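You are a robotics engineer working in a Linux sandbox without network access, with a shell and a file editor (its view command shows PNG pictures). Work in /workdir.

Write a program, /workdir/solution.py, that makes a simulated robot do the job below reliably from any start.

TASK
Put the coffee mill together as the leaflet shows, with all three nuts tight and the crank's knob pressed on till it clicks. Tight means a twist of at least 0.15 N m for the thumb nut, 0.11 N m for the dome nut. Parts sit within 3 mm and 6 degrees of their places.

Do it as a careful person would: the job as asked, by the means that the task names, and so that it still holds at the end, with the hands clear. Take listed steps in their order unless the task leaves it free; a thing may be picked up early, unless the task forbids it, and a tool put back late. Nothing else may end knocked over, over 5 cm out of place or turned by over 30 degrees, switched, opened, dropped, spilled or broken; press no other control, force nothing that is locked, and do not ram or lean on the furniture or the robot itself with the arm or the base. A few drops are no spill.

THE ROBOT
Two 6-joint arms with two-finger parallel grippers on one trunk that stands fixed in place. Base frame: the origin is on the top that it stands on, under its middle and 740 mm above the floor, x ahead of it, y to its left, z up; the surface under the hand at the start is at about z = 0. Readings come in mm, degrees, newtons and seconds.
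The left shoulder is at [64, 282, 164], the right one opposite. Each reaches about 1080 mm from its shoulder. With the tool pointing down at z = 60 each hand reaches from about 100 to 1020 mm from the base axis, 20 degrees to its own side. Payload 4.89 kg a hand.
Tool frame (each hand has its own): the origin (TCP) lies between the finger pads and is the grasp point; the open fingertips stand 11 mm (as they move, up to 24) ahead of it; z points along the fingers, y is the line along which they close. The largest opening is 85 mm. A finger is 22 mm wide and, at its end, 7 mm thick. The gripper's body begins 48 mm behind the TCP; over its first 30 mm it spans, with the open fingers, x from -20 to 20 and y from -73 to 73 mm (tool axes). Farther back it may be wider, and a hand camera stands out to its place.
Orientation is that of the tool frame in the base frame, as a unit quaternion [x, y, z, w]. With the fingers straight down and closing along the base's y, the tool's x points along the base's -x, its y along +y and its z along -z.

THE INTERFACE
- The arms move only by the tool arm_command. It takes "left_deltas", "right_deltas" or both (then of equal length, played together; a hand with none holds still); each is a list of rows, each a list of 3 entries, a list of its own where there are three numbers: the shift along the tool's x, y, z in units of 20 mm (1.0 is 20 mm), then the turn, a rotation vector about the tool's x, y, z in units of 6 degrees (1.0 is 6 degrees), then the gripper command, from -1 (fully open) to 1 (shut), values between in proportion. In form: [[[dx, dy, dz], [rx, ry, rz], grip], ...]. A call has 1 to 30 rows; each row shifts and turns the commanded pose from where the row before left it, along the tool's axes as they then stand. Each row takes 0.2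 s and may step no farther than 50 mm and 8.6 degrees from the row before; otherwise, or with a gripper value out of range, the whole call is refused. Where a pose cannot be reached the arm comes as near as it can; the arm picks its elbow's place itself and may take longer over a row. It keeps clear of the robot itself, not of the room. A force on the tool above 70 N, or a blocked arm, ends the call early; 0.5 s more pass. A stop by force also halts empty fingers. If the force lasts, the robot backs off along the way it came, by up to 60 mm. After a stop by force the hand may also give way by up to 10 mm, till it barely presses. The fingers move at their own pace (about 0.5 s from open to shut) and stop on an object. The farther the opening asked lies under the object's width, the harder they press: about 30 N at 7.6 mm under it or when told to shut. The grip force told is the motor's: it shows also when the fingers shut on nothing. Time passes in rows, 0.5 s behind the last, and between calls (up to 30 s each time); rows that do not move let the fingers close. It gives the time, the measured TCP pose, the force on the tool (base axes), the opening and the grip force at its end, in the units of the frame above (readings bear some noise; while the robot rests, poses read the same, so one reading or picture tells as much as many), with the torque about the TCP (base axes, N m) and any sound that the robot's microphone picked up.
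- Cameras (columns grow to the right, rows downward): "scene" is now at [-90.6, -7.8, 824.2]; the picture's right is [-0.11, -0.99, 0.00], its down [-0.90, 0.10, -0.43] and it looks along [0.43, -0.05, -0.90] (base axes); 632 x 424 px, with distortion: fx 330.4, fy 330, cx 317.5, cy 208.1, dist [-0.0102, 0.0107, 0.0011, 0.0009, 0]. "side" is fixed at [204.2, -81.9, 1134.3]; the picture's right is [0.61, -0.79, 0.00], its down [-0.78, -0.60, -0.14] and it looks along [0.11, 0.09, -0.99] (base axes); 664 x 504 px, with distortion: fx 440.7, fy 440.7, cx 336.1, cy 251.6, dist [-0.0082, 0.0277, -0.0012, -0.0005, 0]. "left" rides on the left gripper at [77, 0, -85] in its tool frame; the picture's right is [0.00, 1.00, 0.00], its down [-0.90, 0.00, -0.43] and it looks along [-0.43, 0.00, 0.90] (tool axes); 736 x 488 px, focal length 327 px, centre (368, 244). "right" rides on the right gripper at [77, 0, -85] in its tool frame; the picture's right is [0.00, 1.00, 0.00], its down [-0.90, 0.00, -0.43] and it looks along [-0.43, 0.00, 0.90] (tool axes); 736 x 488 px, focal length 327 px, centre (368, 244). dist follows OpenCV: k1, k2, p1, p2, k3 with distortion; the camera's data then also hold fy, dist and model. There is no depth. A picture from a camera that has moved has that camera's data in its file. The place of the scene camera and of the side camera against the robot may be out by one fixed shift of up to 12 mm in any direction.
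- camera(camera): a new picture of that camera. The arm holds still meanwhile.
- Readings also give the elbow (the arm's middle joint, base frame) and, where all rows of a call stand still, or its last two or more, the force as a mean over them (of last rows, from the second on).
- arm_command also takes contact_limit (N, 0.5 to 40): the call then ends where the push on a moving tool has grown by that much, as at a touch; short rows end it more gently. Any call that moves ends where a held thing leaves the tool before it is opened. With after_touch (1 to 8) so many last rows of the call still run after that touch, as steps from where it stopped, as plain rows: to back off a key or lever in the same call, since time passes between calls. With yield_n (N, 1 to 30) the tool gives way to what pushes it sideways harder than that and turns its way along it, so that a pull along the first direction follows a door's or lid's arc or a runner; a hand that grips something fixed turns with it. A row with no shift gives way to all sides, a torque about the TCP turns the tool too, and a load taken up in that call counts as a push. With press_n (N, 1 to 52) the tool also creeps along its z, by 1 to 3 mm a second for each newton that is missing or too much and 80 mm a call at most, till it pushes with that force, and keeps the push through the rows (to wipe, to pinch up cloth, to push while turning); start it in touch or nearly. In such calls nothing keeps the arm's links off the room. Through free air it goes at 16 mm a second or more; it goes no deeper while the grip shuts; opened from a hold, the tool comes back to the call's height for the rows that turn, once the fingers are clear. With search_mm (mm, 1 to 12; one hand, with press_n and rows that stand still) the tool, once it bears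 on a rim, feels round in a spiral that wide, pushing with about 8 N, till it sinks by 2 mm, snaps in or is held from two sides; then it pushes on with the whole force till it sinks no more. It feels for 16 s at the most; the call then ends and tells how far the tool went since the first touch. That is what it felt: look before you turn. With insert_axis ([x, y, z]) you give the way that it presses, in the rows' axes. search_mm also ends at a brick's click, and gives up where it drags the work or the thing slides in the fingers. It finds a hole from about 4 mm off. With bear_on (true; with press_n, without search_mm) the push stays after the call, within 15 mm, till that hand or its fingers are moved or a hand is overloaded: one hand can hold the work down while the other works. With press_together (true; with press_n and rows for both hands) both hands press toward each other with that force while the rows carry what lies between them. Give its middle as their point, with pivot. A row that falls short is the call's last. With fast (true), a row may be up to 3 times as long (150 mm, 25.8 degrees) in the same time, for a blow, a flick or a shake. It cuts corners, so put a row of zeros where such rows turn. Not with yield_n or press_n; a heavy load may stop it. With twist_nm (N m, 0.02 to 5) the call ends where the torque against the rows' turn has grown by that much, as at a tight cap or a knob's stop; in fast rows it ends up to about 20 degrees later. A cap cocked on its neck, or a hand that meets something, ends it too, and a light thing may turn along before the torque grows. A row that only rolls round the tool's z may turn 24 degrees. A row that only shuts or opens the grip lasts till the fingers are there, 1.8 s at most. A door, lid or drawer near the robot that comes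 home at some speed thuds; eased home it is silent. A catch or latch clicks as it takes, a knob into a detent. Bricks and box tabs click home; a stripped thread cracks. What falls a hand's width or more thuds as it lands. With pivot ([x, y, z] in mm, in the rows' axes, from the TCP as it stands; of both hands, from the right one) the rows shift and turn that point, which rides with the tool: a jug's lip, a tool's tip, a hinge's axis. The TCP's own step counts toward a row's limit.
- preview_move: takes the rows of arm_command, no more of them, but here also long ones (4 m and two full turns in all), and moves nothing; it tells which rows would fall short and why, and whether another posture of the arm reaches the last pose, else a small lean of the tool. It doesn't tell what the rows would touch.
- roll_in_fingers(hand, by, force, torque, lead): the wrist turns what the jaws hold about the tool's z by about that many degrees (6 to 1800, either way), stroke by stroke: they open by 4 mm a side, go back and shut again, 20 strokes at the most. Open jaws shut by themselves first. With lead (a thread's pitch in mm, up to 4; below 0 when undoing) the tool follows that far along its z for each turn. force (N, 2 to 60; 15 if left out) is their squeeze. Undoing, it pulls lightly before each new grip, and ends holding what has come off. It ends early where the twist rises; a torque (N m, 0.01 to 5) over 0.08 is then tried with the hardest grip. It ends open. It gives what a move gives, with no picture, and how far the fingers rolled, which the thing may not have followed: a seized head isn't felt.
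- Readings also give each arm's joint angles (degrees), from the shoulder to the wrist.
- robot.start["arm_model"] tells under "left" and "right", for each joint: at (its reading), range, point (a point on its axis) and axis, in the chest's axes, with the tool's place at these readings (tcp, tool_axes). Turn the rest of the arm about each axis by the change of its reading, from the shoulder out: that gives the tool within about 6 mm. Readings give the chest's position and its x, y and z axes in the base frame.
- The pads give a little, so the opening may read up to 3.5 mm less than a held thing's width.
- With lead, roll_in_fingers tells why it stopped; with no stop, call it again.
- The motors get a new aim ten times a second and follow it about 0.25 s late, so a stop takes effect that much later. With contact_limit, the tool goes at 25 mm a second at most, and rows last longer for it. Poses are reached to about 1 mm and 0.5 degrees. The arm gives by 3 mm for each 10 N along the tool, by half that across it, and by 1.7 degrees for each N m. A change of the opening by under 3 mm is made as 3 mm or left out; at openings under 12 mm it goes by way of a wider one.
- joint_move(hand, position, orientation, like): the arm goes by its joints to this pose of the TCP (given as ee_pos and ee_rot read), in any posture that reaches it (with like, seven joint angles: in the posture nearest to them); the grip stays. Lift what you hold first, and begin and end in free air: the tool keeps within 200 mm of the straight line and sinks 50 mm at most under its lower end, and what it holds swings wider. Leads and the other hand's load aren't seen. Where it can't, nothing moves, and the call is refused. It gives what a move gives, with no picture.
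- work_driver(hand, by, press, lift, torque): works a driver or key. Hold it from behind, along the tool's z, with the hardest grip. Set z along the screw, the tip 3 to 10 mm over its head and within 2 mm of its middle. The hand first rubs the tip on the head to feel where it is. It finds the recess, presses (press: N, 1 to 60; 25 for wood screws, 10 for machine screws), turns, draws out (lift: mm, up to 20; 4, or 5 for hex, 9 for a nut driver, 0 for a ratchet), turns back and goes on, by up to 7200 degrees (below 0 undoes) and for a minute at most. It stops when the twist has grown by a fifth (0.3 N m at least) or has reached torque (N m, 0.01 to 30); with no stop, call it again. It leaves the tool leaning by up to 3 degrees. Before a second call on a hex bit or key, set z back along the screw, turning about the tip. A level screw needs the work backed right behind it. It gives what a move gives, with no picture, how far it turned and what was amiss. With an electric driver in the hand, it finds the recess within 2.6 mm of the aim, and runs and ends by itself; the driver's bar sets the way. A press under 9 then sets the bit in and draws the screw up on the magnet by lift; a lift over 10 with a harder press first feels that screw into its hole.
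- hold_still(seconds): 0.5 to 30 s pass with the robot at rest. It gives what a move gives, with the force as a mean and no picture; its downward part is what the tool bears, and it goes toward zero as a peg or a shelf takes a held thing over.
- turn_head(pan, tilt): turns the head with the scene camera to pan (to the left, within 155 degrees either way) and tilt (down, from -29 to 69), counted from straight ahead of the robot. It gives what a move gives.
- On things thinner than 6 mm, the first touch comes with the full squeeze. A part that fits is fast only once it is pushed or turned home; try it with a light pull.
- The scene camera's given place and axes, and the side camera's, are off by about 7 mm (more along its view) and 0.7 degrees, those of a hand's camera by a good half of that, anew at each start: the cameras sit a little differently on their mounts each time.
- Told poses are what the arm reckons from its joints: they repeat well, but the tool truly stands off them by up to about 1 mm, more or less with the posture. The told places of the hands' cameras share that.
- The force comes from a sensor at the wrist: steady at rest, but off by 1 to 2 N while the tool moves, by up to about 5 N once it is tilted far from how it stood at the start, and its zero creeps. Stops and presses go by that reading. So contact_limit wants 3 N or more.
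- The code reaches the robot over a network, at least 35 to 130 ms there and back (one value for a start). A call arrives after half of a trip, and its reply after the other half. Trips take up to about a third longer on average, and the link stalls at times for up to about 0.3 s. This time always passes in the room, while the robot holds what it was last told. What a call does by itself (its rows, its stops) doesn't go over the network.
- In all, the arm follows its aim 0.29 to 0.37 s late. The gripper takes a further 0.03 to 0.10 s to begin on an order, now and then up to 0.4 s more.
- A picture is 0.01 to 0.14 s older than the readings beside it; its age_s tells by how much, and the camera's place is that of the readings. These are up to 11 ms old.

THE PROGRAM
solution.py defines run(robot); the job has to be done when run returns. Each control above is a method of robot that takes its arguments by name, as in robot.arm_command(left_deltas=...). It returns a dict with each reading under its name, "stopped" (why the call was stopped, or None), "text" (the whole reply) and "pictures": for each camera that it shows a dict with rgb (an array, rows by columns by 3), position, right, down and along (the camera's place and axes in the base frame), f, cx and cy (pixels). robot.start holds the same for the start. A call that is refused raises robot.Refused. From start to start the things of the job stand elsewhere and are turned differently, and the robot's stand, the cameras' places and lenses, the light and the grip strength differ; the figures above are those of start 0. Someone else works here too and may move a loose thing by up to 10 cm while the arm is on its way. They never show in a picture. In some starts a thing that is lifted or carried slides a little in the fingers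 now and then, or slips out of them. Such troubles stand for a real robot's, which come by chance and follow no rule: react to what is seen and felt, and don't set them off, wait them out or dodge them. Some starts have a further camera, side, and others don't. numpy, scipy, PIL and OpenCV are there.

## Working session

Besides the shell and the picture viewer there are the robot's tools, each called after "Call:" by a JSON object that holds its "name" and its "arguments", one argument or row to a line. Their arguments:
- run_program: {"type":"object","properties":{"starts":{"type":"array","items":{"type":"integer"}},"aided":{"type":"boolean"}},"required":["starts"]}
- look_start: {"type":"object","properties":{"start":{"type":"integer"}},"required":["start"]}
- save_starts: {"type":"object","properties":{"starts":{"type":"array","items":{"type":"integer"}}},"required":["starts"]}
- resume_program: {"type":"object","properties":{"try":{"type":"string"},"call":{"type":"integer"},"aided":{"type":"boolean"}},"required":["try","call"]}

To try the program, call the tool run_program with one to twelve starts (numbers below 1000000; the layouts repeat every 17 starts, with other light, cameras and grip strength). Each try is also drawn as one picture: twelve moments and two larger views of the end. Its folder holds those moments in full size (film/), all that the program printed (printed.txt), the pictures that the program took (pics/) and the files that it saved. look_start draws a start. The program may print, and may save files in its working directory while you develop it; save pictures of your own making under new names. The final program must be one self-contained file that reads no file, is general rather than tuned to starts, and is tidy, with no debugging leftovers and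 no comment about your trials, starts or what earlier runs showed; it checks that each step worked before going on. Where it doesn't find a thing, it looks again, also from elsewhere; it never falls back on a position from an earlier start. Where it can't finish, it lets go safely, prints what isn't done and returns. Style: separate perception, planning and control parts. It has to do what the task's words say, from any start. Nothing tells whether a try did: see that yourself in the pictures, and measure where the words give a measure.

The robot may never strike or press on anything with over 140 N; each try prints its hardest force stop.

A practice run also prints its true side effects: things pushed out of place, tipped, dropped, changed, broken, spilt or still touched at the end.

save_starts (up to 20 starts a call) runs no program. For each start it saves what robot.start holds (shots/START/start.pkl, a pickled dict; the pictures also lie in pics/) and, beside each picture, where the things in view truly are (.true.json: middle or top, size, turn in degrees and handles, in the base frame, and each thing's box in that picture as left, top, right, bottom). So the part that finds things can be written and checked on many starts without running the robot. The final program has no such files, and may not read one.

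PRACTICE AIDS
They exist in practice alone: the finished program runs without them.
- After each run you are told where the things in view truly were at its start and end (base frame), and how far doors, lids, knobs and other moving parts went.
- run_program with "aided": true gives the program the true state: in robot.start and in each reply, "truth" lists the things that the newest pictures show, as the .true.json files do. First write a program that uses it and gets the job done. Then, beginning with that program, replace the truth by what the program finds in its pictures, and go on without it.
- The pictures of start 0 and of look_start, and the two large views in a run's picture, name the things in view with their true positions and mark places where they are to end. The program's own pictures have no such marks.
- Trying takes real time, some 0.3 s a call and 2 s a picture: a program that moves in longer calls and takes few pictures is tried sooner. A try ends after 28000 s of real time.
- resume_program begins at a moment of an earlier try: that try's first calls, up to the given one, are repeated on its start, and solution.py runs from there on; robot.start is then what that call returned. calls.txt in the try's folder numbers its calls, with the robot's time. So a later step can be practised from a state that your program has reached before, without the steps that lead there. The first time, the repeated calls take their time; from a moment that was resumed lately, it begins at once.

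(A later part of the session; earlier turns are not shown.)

View /workdir/v/a.png

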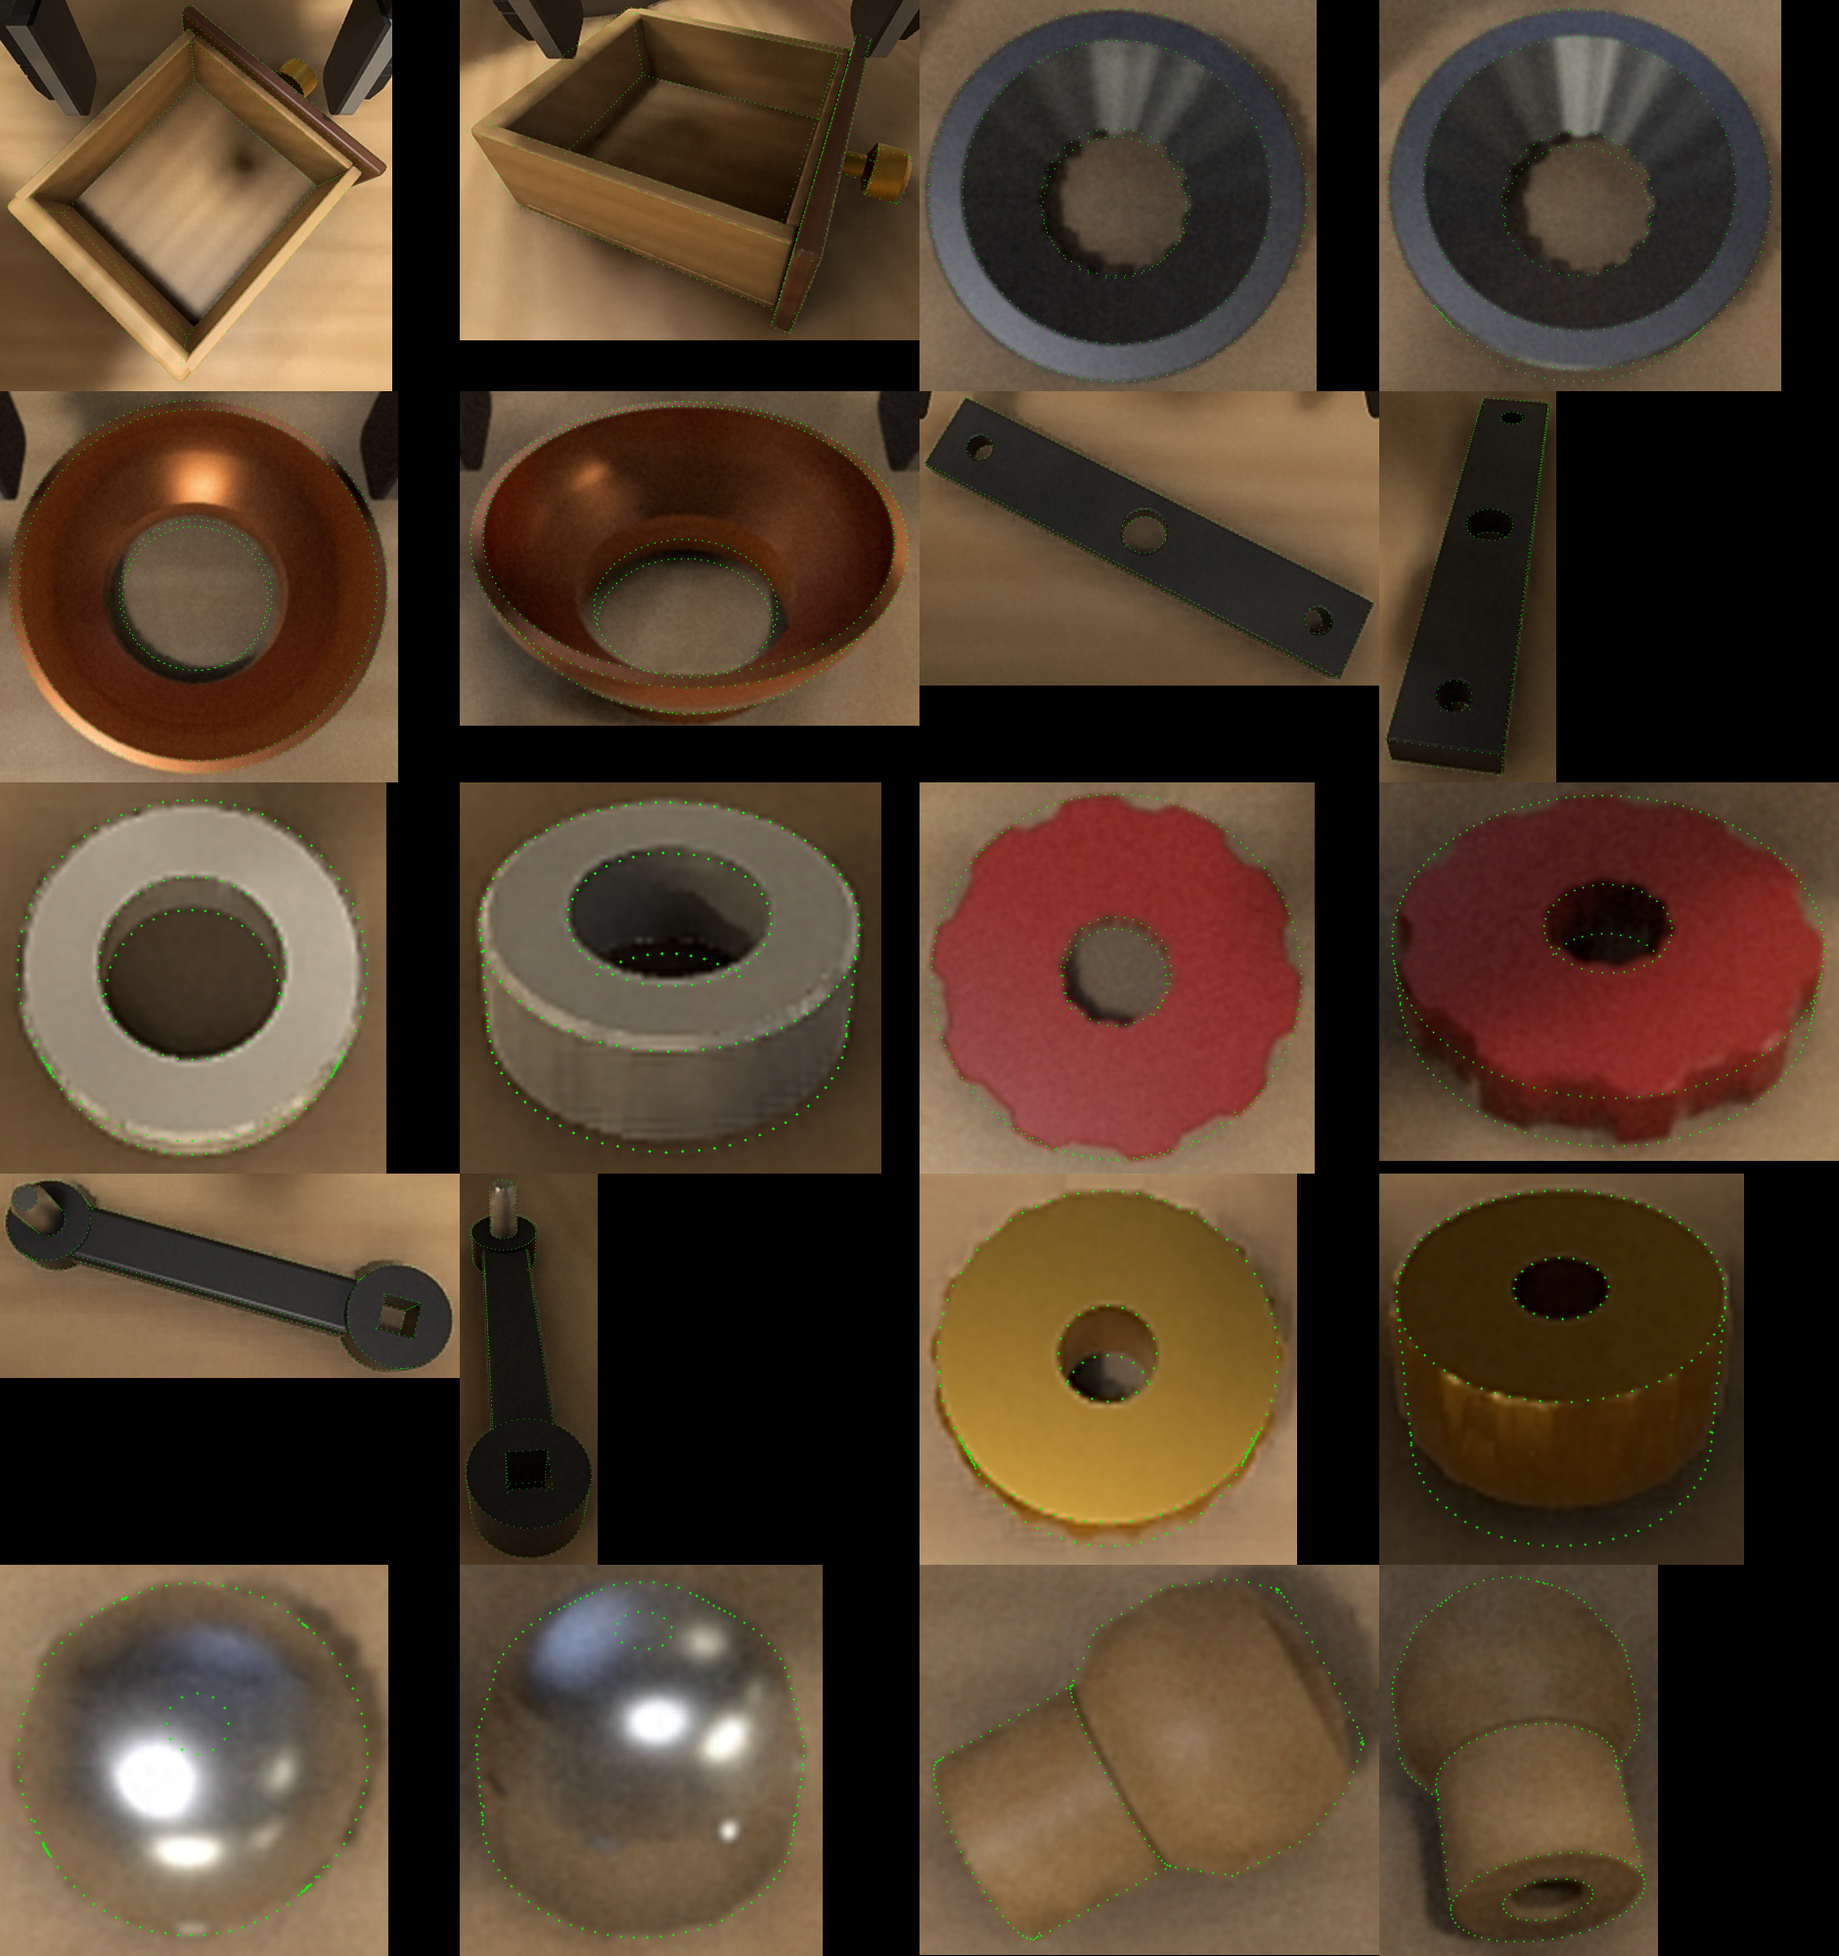

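```bash
cd /workdir; ls; wc -l src/* dev/*
```

```text
dev
pics
runs
shots
solution.py
src
start0
tools_mont.py
v
  100 src/00_head.py
  138 src/10_solids.py
   37 src/15_gripper.py
  187 src/30_vision.py
   12 dev/common.py
   51 dev/ctl0.py
   21 dev/exp1.py
   23 dev/exp2.py
   46 dev/kin0.py
   12 dev/m_case.py
   42 dev/m_f.py
   37 dev/m_parts.py
    8 dev/m_rise.py
   91 dev/meas.py
   10 dev/test_kin.py
  815 total
```

```bash
cd /workdir; cat src/00_head.py src/10_solids.py src/15_gripper.py
```

```text
"""Assembles the coffee mill, step by step as its leaflet shows.

The file has four parts: geometry (poses and solid models), perception (finding
and measuring things in pictures), planning (reach, clearance, choice of grasps)
and control (arm commands and the assembly steps).  Lengths are in mm, angles in
degrees, forces in N; poses are 4 x 4 matrices in the robot's base frame.
"""
import functools
import itertools

import cv2
import numpy as np
from scipy import ndimage
from scipy.optimize import least_squares
from scipy.spatial.transform import Rotation

HANDS = ("left", "right")


class StepFailed(Exception):
    """A step did not work out; the message says what was seen or felt."""


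# =============================================================================
# Geometry
# =============================================================================

def shift(x=0.0, y=0.0, z=0.0):
    pose = np.eye(4)
    pose[:3, 3] = x, y, z
    return pose


def turn(axis, degrees):
    c, s = np.cos(np.radians(degrees)), np.sin(np.radians(degrees))
    i, j = {"x": (1, 2), "y": (2, 0), "z": (0, 1)}[axis]
    pose = np.eye(4)
    pose[i, i], pose[i, j], pose[j, i], pose[j, j] = c, -s, s, c
    return pose


def twist(values):
    """Pose from a shift (3 values) and a rotation vector in degrees (3 values)."""
    pose = shift(*values[:3])
    pose[:3, :3] = cv2.Rodrigues(np.radians(np.asarray(values[3:], float)))[0]
    return pose


def untwist(pose):
    return np.r_[pose[:3, 3], Rotation.from_matrix(pose[:3, :3]).as_rotvec(degrees=True)]


def inverse(pose):
    back = np.eye(4)
    back[:3, :3] = pose[:3, :3].T
    back[:3, 3] = -pose[:3, :3].T @ pose[:3, 3]
    return back


def apply(pose, points):
    return np.asarray(points, float) @ pose[:3, :3].T + pose[:3, 3]


def flat_pose(x, y, yaw=0.0, z=0.0):
    return shift(x, y, z) @ turn("z", yaw)


def yaw_of(pose):
    return np.degrees(np.arctan2(pose[1, 0], pose[0, 0]))


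def wrap(degrees, period=360.0):
    return (degrees + period / 2) % period - period / 2


def unit(vector):
    return vector / np.maximum(np.linalg.norm(vector, axis=-1, keepdims=True), 1e-9)


def tool_pose(point, yaw=0.0, lean=0.0):
    """Fingers down at `point`; the camera faces along `yaw`, and `lean` tips the fingers that way."""
    return shift(*point) @ turn("z", yaw) @ turn("y", 180.0 - lean)


def tool_yaw(pose):
    return np.degrees(np.arctan2(-pose[0, 1], pose[1, 1]))


def raised(pose, height):
    return shift(z=height) @ pose


def between(start, end, step=40.0, swing=8.0):
    """Poses along the straight way from `start` (left out) to `end`."""
    travel = end[:3, 3] - start[:3, 3]
    spin = untwist(inverse(start) @ end)[3:]
    count = int(max(1, np.ceil(np.linalg.norm(travel) / step), np.ceil(np.linalg.norm(spin) / swing)))
    return [shift(*(travel * k / count)) @ start @ twist(np.r_[0, 0, 0, spin * k / count])
            for k in range(1, count + 1)]


class Block:
    """A box between two corners."""

    def __init__(self, low, high):
        self.low, self.high = np.array(low, float), np.array(high, float)

    def distance(self, points):
        gaps = np.maximum(self.low - points, points - self.high)
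        return np.linalg.norm(np.maximum(gaps, 0), axis=-1) + np.minimum(gaps.max(axis=-1), 0)

    def creases(self, spacing):
        for axis in range(3):
            length = self.high[axis] - self.low[axis]
            count = max(1, int(length / spacing))
            others = [k for k in range(3) if k != axis]
            for corner in itertools.product(*[(self.low[k], self.high[k]) for k in others]):
                points = np.empty((count, 3))
                points[:, others] = corner
                points[:, axis] = self.low[axis] + (np.arange(count) + 0.5) * length / count
                yield points, np.tile(np.eye(3)[axis], (count, 1))

    def flanks(self, eye, spacing):
        return []


class Turned:
    """A body of revolution about its own z axis, from (height, radius) pairs, bottom first."""

    def __init__(self, profile, x=0.0, y=0.0, pose=None, smooth=()):
        self.z, self.r = np.array(profile, float).T
        self.pose = shift(x, y) if pose is None else pose
        self.back = inverse(self.pose)
        self.smooth = smooth
        self.slope = np.arctan2(-np.diff(self.r), np.diff(self.z))
        corners = apply(self.pose, list(itertools.product(*[(-self.r.max(), self.r.max())] * 2, self.z[[0, -1]])))
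        self.low, self.high = corners.min(axis=0), corners.max(axis=0)

    def distance(self, points):
        local = apply(self.back, points)
        z, r = local[..., 2], np.hypot(local[..., 0], local[..., 1])
        nearest = np.full(z.shape, np.inf)
        heights, radii = np.r_[self.z[0], self.z, self.z[-1]], np.r_[0, self.r, 0]
        for z0, r0, dz, dr in zip(heights, radii, np.diff(heights), np.diff(radii)):
            along = np.clip(((z - z0) * dz + (r - r0) * dr) / max(dz * dz + dr * dr, 1e-9), 0, 1)
            nearest = np.minimum(nearest, np.hypot(z - z0 - along * dz, r - r0 - along * dr))
        return np.where(r < np.interp(z, self.z, self.r, left=-1, right=-1), -nearest, nearest)

    def placed(self, z, r, angle, rise, spread, spin):
        c, s = np.cos(angle), np.sin(angle)
        points = np.stack(np.broadcast_arrays(r * c, r * s, z), -1)
        tangents = np.stack(np.broadcast_arrays(spread * c - spin * s, spread * s + spin * c, rise + 0 * z), -1)
        return apply(self.pose, points), unit(tangents) @ self.pose[:3, :3].T

    def creases(self, spacing):
        for k, (z, r) in enumerate(zip(self.z, self.r)):
            if k not in self.smooth and r > 0:
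                angles = np.linspace(0, 2 * np.pi, max(10, int(2 * np.pi * r / spacing)), endpoint=False)
                yield self.placed(z, r, angles, 0.0, 0.0, 1.0)

    def flanks(self, eye, spacing):
        """The outline that the curved faces have as seen from `eye`."""
        eye = apply(self.back, eye)
        reach, bearing = max(np.hypot(eye[0], eye[1]), 1e-6), np.arctan2(eye[1], eye[0])

        def grazing(z, r, slope):
            return (r - (eye[2] - z) * np.tan(slope)) / reach

        for k, slope in enumerate(self.slope):
            dz, dr = self.z[k + 1] - self.z[k], self.r[k + 1] - self.r[k]
            cosine = grazing(self.z[k], self.r[k], slope) if dz > 0.01 else 2.0
            if abs(cosine) < 1:
                count = max(1, int(np.hypot(dz, dr) / spacing))
                share = (np.arange(count) + 0.5) / count
                for angle in (bearing - np.arccos(cosine), bearing + np.arccos(cosine)):
                    yield self.placed(self.z[k] + share * dz, self.r[k] + share * dr, angle, dz, dr, 0.0)
        for k in self.smooth:
            angles = np.linspace(0, 2 * np.pi, max(10, int(2 * np.pi * self.r[k] / spacing)), endpoint=False)
            below, above = (np.cos(angles - bearing) > grazing(self.z[k], self.r[k], s) for s in self.slope[k - 1:k + 1])
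            yield self.placed(self.z[k], self.r[k], angles[below != above], 0.0, 0.0, 1.0)


class Solid:
    """Bodies, less cuts, plus inserts; gives distances to it and the edges that a camera sees of it."""

    def __init__(self, bodies, cuts=(), inserts=(), spacing=2.5):
        self.bodies, self.cuts, self.inserts, self.spacing = list(bodies), list(cuts), list(inserts), spacing
        self.low = np.min([b.low for b in self.bodies + self.inserts], axis=0)
        self.high = np.max([b.high for b in self.bodies + self.inserts], axis=0)
        self.box = Block(self.low, self.high)
        self.middle, self.radius = (self.low + self.high) / 2, np.linalg.norm(self.high - self.low) / 2
        self.creases = self.on_surface(
            [c for b in self.bodies + self.cuts + self.inserts for c in b.creases(spacing)])

    def distance(self, points):
        result = np.min([b.distance(points) for b in self.bodies], axis=0)
        for cut in self.cuts:
            result = np.maximum(result, -cut.distance(points))
        for insert in self.inserts:
            result = np.minimum(result, insert.distance(points))
        return result

    def on_surface(self, samples):
        points, tangents = (np.vstack([s[k] for s in samples] + [np.zeros((0, 3))]) for k in (0, 1))
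        keep = np.abs(self.distance(points)) < 0.02
        return points[keep], tangents[keep]

    def voxels(self):
        """Cell size and, for each cell of the bounding box, whether it lies in the material."""
        cell = max(0.4, self.radius / 130)
        axes = [np.arange(a + cell / 2, b, cell, dtype=np.float32) for a, b in zip(self.low, self.high)]
        filled = [self.distance(np.stack(np.meshgrid([x], *axes[1:], indexing="ij"), -1))[0] < -0.9 * cell
                  for x in axes[0]]
        return cell, np.pad(filled, 1)

    def hides(self, points, eye):
        """Which of the points lie behind this solid, as seen from `eye`."""
        rays = unit(eye - points)
        with np.errstate(divide="ignore", invalid="ignore"):
            bounds = np.array([(self.low - points) / rays, (self.high - points) / rays])
        enter, leave = np.maximum(bounds.min(axis=0).max(axis=1), 0), bounds.max(axis=0).min(axis=1)
        leave = np.minimum(leave, np.linalg.norm(eye - points, axis=1))
        hidden = leave > enter
        if hidden.any():
            cell, filled = self.voxels
            way = enter[hidden, None] + (leave - enter)[hidden, None] * np.linspace(0, 1, 60) ** 1.5
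            index = ((points[hidden, None] + way[..., None] * rays[hidden, None] - self.low) / cell + 1).astype(int)
            hidden[hidden] = filled[tuple(np.clip(index, 0, np.array(filled.shape) - 1).T)].any(axis=0)
        return hidden

    def edges(self, eye):
        """Points on the edges that are seen from `eye`, and the edges' directions there."""
        flanks = self.on_surface([f for b in self.bodies + self.inserts for f in b.flanks(eye, self.spacing)])
        points, tangents = (np.vstack(pair) for pair in zip(self.creases, flanks))
        seen = ~self.hides(points, eye)
        return points[seen], tangents[seen]


class Gripper:
    """Shape of a hand in its tool frame, for an opening `gap`."""
    OPEN = 85.2
    CAMERA = np.array([[0.0, -0.9026, -0.4305, 77.0], [1.0, 0.0, 0.0, 0.0],
                       [0.0, -0.4305, 0.9026, -85.0], [0.0, 0.0, 0.0, 1.0]])

    @staticmethod
    def tip(gap):
        """How far the fingertips stand ahead of the TCP."""
        return 11.0 + 0.95 * (np.sqrt(57.15 ** 2 - (gap / 2 - 5.0) ** 2) - 43.04)

    @classmethod
    def fingers(cls, gap):
        tip, face = cls.tip(gap), gap / 2
        spans = [(11, face, face + 7.5, tip - 37.5, tip), (8, face + 7, face + 12, tip - 20, tip - 6),
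                 (8, face + 7, face + 17, tip - 37, tip - 20), (14, face + 3, face + 31, tip - 55, tip - 35),
                 (20, 10, max(face + 31, 62), -80, tip - 53)]
        return [Block((-x, min(s * a, s * b), z0), (x, max(s * a, s * b), z1))
                for x, a, b, z0, z1 in spans for s in (-1, 1)] + [Block((-20, -32, -80), (20, 32, -48))]


class Pads:
    """The crisp edges of the finger pads, from which a hand camera learns how it sits on its mount."""
    LINES = np.array([[(-11, 0.11, -36), (-11, 0.10, -7)], [(-6, -0.22, 0), (6, -0.22, 0)],
                      [(9.84, 0.7, -1.16), (9.84, 5.5, -1.16)], [(11, 6.72, -36), (11, 6.72, -7)],
                      [(11, 1.62, -36), (11, 1.62, -7)], [(11, 1.8, -36.8), (11, 6.0, -36.8)]])

    def __init__(self, gap):
        runs = [np.linspace(a, b, max(4, int(np.linalg.norm(b - a)))) for a, b in self.LINES]
        points = np.vstack(runs) + [0, gap / 2, Gripper.tip(gap)]
        tangents = np.vstack([unit(np.gradient(run, axis=0)) for run in runs])
        self.samples = np.vstack([points, points * [1, -1, 1]]), np.vstack([tangents, tangents * [1, -1, 1]])

    def edges(self, eye):
        return self.samples
```

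```bash
cd /workdir; cat src/30_vision.py dev/kin0.py dev/ctl0.py dev/common.py
```

```text
# =============================================================================
# Perception
# =============================================================================

def sample(image, pixels):
    """Bilinear look-up at an array (rows, columns, 2) of pixel places; zero outside the image."""
    pixels = np.asarray(pixels, np.float32)
    return cv2.remap(image, pixels[..., 0], pixels[..., 1], cv2.INTER_LINEAR)


def edge_field(tones, floor):
    """Two channels: cosine and sine of twice the edge normal's angle, fading out where contrast is under `floor`."""
    across, down = (cv2.Sobel(tones, -1, *order, ksize=3) / 8 for order in ((1, 0), (0, 1)))
    xx, yy, xy = (across ** 2).sum(-1), (down ** 2).sum(-1), (across * down).sum(-1)
    return np.dstack([xx - yy, 2 * xy]) / (xx + yy + floor ** 2)[..., None]


def doubled(normals):
    return np.stack([normals[..., 0] ** 2 - normals[..., 1] ** 2, 2 * normals[..., 0] * normals[..., 1]], -1)


class Mount:
    """How far a hand camera sits off its told place: a shift and a turn in its own axes."""
    SPREAD = np.array([4.0, 4.0, 5.0, 0.3, 0.3, 0.3])

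    def __init__(self):
        self.error = np.zeros(6)


class Picture:
    """A hand camera's picture, with where the hand stood."""

    def __init__(self, data, mount, gap):
        self.rgb, self.mount, self.gap = np.asarray(data["rgb"], np.uint8), mount, gap
        self.focal, self.centre = data["f"], np.array([data["cx"], data["cy"]]) - 0.5
        told = shift(*data["position"])
        told[:3, :3] = Rotation.from_matrix(np.transpose([data["right"], data["down"], data["along"]])).as_matrix()
        self.tool = told @ inverse(Gripper.CAMERA)
        self.size = np.array(self.rgb.shape[1::-1])

    @property
    def pose(self):
        return self.tool @ Gripper.CAMERA @ twist(self.mount.error)

    def tones(self):
        """Smoothed logarithmic colours, so that an edge counts alike in light and in shade."""
        return np.log(cv2.GaussianBlur(self.rgb.astype(np.float32), (0, 0), 0.8) + 30)

    def field(self):
        return edge_field(self.tones, 0.022)

    def clear(self):
        """1 where the picture is not covered by the hand's own fingers."""
        mask = np.ones(self.rgb.shape[:2], np.uint8)
        to_camera = inverse(Gripper.CAMERA @ twist(self.mount.error))
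        for block in Gripper.fingers(self.gap):
            corners = self.project(apply(to_camera, list(itertools.product(*zip(block.low, block.high)))))
            cv2.fillConvexPoly(mask, cv2.convexHull(np.round(corners).astype(np.int32)), 0)
        mask[[0, -1]], mask[:, [0, -1]] = 0, 0
        return cv2.erode(mask, np.ones((7, 7), np.uint8)).astype(np.float32)

    def project(self, points):
        """Pixels of points given in the camera's frame."""
        return points[..., :2] / np.maximum(points[..., 2:], 1.0) * self.focal + self.centre

    def pixels(self, points):
        return self.project(apply(inverse(self.pose), points))

    def normals(self, points, tangents):
        along = unit(self.project(points + 0.2 * tangents) - self.project(points))
        return np.stack([-along[..., 1], along[..., 0]], -1)

    def nearest_edges(self, pixels, normals, reach):
        """For each pixel, the offset along its normal to the likeliest edge, and that edge's weight."""
        offsets = np.arange(-reach - 1, reach + 1.01, 0.5)
        line = pixels[:, None] + offsets[:, None] * normals[:, None]
        profile = sum(sample(self.tones, line + k * normals[:, None, ::-1] * [1, -1]) for k in (-1.2, 0, 1.2)) / 3
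        slope = np.linalg.norm(profile[:, 2:] - profile[:, :-2], axis=2)
        peaks = (slope[:, 1:-1] >= slope[:, 2:]) & (slope[:, 1:-1] >= slope[:, :-2])
        merit = peaks * np.sqrt(slope[:, 1:-1]) * np.exp(-(offsets[2:-2] / reach) ** 2)
        rows, best = np.arange(len(pixels)), merit.argmax(axis=1)
        before, top, after = (slope[rows, best + k] for k in range(3))
        fine = np.clip(0.5 * (before - after) / np.minimum(before - 2 * top + after, -1e-6), -1, 1)
        inside = np.all((line[:, [0, -1]] > 2) & (line[:, [0, -1]] < self.size - 3), axis=(1, 2))
        return offsets[best + 2] + 0.5 * fine, inside * (merit.max(axis=1) > 0) * top ** 2 / (top ** 2 + 0.04 ** 2)


class Sighting:
    """The edges of a solid that a picture should show, with what stands in the way left out."""

    def __init__(self, picture, solid, pose, others=(), masked=True):
        self.picture = picture
        camera = picture.pose
        points, tangents = solid.edges(apply(inverse(pose), camera[:3, 3]))
        world = apply(pose, points)
        seen = apply(inverse(camera), world)[:, 2] > 30
        if masked and len(points):
            seen &= sample(picture.clear, picture.pixels(world)[None])[0] > 0.5
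        for other, place in others:
            back = inverse(place)
            seen[seen] = ~other.hides(apply(back, world[seen]), apply(back, camera[:3, 3]))
        self.points, self.tangents, self.share = points[seen], tangents[seen], seen.mean() if len(seen) else 0.0

    def lay(self, in_camera):
        """Pixels and normals of the edges, for the solid's pose in the camera's frame."""
        points = apply(in_camera, self.points)
        return self.picture.project(points), self.picture.normals(points, self.tangents @ in_camera[:3, :3].T)

    def support(self, pose):
        """How well the picture's edges run along the solid's: near 0 by chance, 1 at best."""
        if not len(self.points):
            return 0.0
        pixels, normals = self.lay(inverse(self.picture.pose) @ pose)
        return float((sample(self.picture.field, pixels[None])[0] * doubled(normals)).sum(-1).mean())


def adjust(terms, values, spread, reaches, centre=0.0):
    """Fits `values` so that model edges lie on picture edges.

    Each term is a sighting and a function from the values to the solid's pose in that camera's frame.
    `spread` is how far each value is expected to lie from `centre`; `reaches` are search widths in pixels.
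    """
    values, firmness = np.array(values, float), 1 / np.asarray(spread, float) ** 2
    terms = [term for term in terms if len(term[0].points)]
    for reach in reaches if terms else ():
        slopes, misses, weights = [], [], []
        for sighting, place in terms:
            pixels, normals = sighting.lay(place(values))
            miss, weight = sighting.picture.nearest_edges(pixels, normals, reach)
            moved = [sighting.picture.project(apply(place(values + step), sighting.points))
                     for step in 0.01 * np.eye(len(values))]
            slopes.append(((np.array(moved) - pixels) * normals).sum(-1).T / 0.01)
            misses.append(miss)
            weights.append(weight)
        slopes, misses, weights = np.vstack(slopes), np.concatenate(misses), np.concatenate(weights)
        step = np.zeros(len(values))
        for tolerance in (0.6, 0.4, 0.3, 0.2, 0.2):
            trust = 2 * weights / (1 + ((slopes @ step - misses) / (tolerance * reach)) ** 2)
            step = np.linalg.solve(slopes.T @ (trust[:, None] * slopes) + np.diag(firmness),
                                   slopes.T @ (trust * misses) - firmness * (values - centre))
        values += step
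    return values


def nudged(pose, values):
    """The pose shifted and turned about its own origin, in the axes of the frame it is given in."""
    return shift(*pose[:3, 3]) @ twist(values) @ shift(*-pose[:3, 3]) @ pose


def refine(solid, pose, pictures, spread, reaches=(4, 3, 2, 1.5), others=()):
    """The pose near `pose` at which the solid fits the pictures best; `spread` bounds each of its six freedoms."""
    values = np.zeros(6)
    for stage in (reaches[:2], reaches[2:]):
        terms = [(Sighting(picture, solid, nudged(pose, values), others),
                  lambda v, back=inverse(picture.pose): back @ nudged(pose, v)) for picture in pictures]
        values = adjust(terms, values, np.maximum(spread, 1e-3), stage)
    return nudged(pose, values)


def pad_terms(pictures):
    return [(Sighting(picture, Pads(picture.gap), picture.tool, masked=False),
             lambda v: inverse(Gripper.CAMERA @ twist(v[:6]))) for picture in pictures]


def calibrate_on_fingers(pictures):
    """Sets the mount of the camera that took these pictures, all with the hand wide open."""
    first = pictures[0]
    field = cv2.GaussianBlur(np.mean([edge_field(p.tones, 0.05) for p in pictures], axis=0), (0, 0), 1.2)
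    points, tangents = (part[::3] for part in Pads(first.gap).samples)
    back = inverse(Gripper.CAMERA)
    points, tangents = apply(back, points), tangents @ back[:3, :3].T
    weights = doubled(first.normals(points, tangents))
    across = np.array(list(itertools.product(np.arange(-13, 13.1, 0.6), repeat=2)))
    best = (-np.inf, None)
    for depth in np.arange(-15, 15.1, 1.5):
        shifts = np.c_[across, np.full(len(across), depth)]
        scores = (sample(field, first.project(points - shifts[:, None])) * weights).sum(-1).mean(-1)
        best = max(best, (scores.max(), tuple(shifts[scores.argmax()])))
    first.mount.error = adjust(pad_terms(pictures), np.r_[best[1], 0, 0, 0], Mount.SPREAD / len(pictures) ** 0.5,
                               (4, 3, 2, 1.5, 1.5))
    for picture in pictures:
        picture.__dict__.pop("clear", None)


class Kinematics:
    """Closed-form kinematics of one arm, elbow up and wrist down."""
    UPPER, FORE, OFFSET, WRIST, TOOL = 425.0, 392.0, 134.0, 100.0, 242.0
    LIMITS = np.array([[-165, 165], [-90, 107], [10, 158], [-60, 265], [22, 158], [-171, 171]], float)

    def __init__(self, start, hand):
        self.side = -1.0 if hand == "left" else 1.0
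        self.shoulder = np.add(start["arm_model"][hand]["point"][0], start["chest position"])

    def solve(self, pose):
        """Joint angles for a tool pose, or None where it is out of reach."""
        x_axis, z_axis = pose[:3, 0], pose[:3, 2]
        wrist = pose[:3, 3] - self.TOOL * z_axis - self.shoulder
        radius = np.hypot(wrist[0], wrist[1])
        if radius < self.OFFSET + 40:
            return None
        heading = np.arctan2(wrist[1], wrist[0]) - np.arcsin(self.side * self.OFFSET / radius)
        ahead = np.array([np.cos(heading), np.sin(heading), 0.0])
        across = np.array([-ahead[1], ahead[0], 0.0])
        roll = np.arcsin(np.clip(-self.side * z_axis @ across, -1, 1))
        pitch = np.arctan2(-z_axis @ ahead, -z_axis[2])
        link = np.cos(pitch) * ahead - [0, 0, np.sin(pitch)]
        out, up = (wrist - self.WRIST * link) @ ahead, (wrist - self.WRIST * link)[2]
        bend = (out ** 2 + up ** 2 - self.UPPER ** 2 - self.FORE ** 2) / (2 * self.UPPER * self.FORE)
        if abs(bend) > 1:
            return None
        elbow = np.arccos(bend)
        lift = np.arctan2(out, up) - np.arctan2(self.FORE * np.sin(elbow), self.UPPER + self.FORE * bend)
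        spin = np.arctan2(np.cross(-link, x_axis) @ z_axis, -link @ x_axis)
        joints = np.degrees([self.side * heading, lift, elbow, lift + elbow - pitch, np.pi / 2 + roll, self.side * spin])
        inside = np.all(joints >= self.LIMITS[:, 0]) and np.all(joints <= self.LIMITS[:, 1])
        return joints if inside else None

    def chain(self, joints):
        """The tool pose and the joints' places: shoulder, elbow and the three of the wrist."""
        base, lift, elbow, nod, roll, spin = joints
        frame = shift(*self.shoulder) @ turn("z", self.side * base)
        upper = frame @ turn("y", lift)
        fore = upper @ shift(z=self.UPPER) @ turn("y", elbow)
        first = fore @ shift(z=self.FORE) @ turn("y", -nod)
        second = first @ shift(y=self.side * self.OFFSET)
        third = second @ shift(x=self.WRIST) @ turn("x", self.side * (90 - roll)) @ turn("y", 180)
        tool = third @ turn("z", self.side * spin) @ shift(z=self.TOOL)
        return tool, [f[:3, 3] for f in (frame, fore, first, second, third)], self.side * frame[:3, 1]

import pickle, time
CAM=np.eye(4); CAM[:3,0]=[0,1,0]; CAM[:3,2]=unit(np.array([-0.4305,0,0.9026])); CAM[:3,1]=np.cross(CAM[:3,2],CAM[:3,0]); CAM[:3,3]=[77,0,-85]
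TIMES=[]
class Arm:
    def __init__(s,robot,hand):
        s.robot,s.hand=robot,hand; s.kin=Kinematics(robot.start,hand); s.note(robot.start); s.aim=s.pose.copy(); s.grip=-1; s.shots=[]
    def note(s,r):
        s.r=r; s.pose=shift(*r[s.hand+'_ee_pos']); s.pose[:3,:3]=Rotation.from_quat(r[s.hand+'_ee_rot']).as_matrix()
        s.force=np.array(r[s.hand+'_contact_force']); s.gap=r[s.hand+'_finger_gap']
    def play(s,poses,**kw):
        for i in range(0,len(poses),30):
            rows=[]
            for p in poses[i:i+30]:
                t=untwist(inverse(s.aim)@p); s.aim=p
                rows.append([list(t[:3]/20),list(t[3:]/6),float(s.grip)])
            t0=time.time(); ts=s.r['time_s']
            s.note(s.robot.arm_command(**{s.hand+'_deltas':rows},**kw))
            TIMES.append(('move',time.time()-t0,len(rows),s.r['time_s']))
            e=untwist(inverse(s.aim)@s.pose)
            if not s.r['stopped'] and (np.linalg.norm(e[:3])>3 or np.linalg.norm(e[3:])>2):
                print('SHORT',e.round(1),s.r['text'][:300]); s.aim=s.pose.copy(); return 'short'
            if s.r['stopped']: 
                s.aim=s.pose.copy(); print('stopped',s.r['stopped']); return s.r['stopped']
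    def go(s,p,step=40,**kw):
        if s.kin.solve(p) is None: print('no IK'); return 'noik'
        st=s.play(between(s.aim,p,step),**kw)
        e=s.pose[:3,3]-p[:3,3]
        if np.abs(e).max()>0.8: print(s.hand,'err',e.round(1))
        return st
    def jaws(s,w):
        s.grip=float(np.clip(1-w/42.5,-1,1)); s.play([s.aim])
    def over(s,p,z=260):
        a=s.aim.copy(); a[2,3]=max(z,a[2,3]); b=p.copy(); b[2,3]=max(z,b[2,3])
        qa,qb=s.kin.solve(a),s.kin.solve(b)
        if qa is None or qb is None or s.kin.solve(p) is None: print('no IK'); return 'noik'
        path=between(s.aim,a) if a[2,3]-s.aim[2,3]>1 else []
        cur=a
        fine=[]
        for t in np.linspace(0,1,200)[1:]:
            T=s.kin.chain(qa+(qb-qa)*t)[0]; T[2,3]=a[2,3]+(b[2,3]-a[2,3])*t; fine.append(T)
        for T,N in zip(fine,fine[1:]+[None]):
            e=untwist(inverse(cur)@N) if N is not None else None
            if e is None or np.linalg.norm(e[:3])>48 or np.linalg.norm(e[3:])>8.3: path.append(T); cur=T
        if b[2,3]-p[2,3]>1: path+=between(b,p)
        return s.play(path+[p])
    def shot(s,tag):
        t0=time.time(); pic=s.robot.camera(camera=s.hand)['pictures'][s.hand]; TIMES.append(('pic',time.time()-t0,0,0))
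        s.shots.append(dict(tag=tag,pic=pic,tool=s.pose.copy(),gap=s.gap,hand=s.hand)); return pic
def viewpose(target,dist,yaw,lean):
    T=tool_pose([0,0,0],yaw,lean); C=T@CAM
    return shift(*(np.array(target)-dist*C[:3,2]-C[:3,3]))@T
import sys,pickle,json,glob,time,os
exec(open('dev/meas.py').read())
for f in sorted(glob.glob('src/[1-4]*.py')):
    if '10_' not in f: exec(compile(open(f).read(),f,'exec'))
from PIL import Image
def loadpic(png,mount,gap=85.2):
    d=json.load(open(png[:-4]+'.json')); d['rgb']=np.array(Image.open(png).convert('RGB')); return Picture(d,mount,gap)
def truth(st):
    T={}
    for f in glob.glob(f'shots/{st%17}/pics/*.true.json'):
        for t in json.load(open(f))['things']: T[(t['name'],tuple(t['centre']))]=t
    return list(T.values())
```

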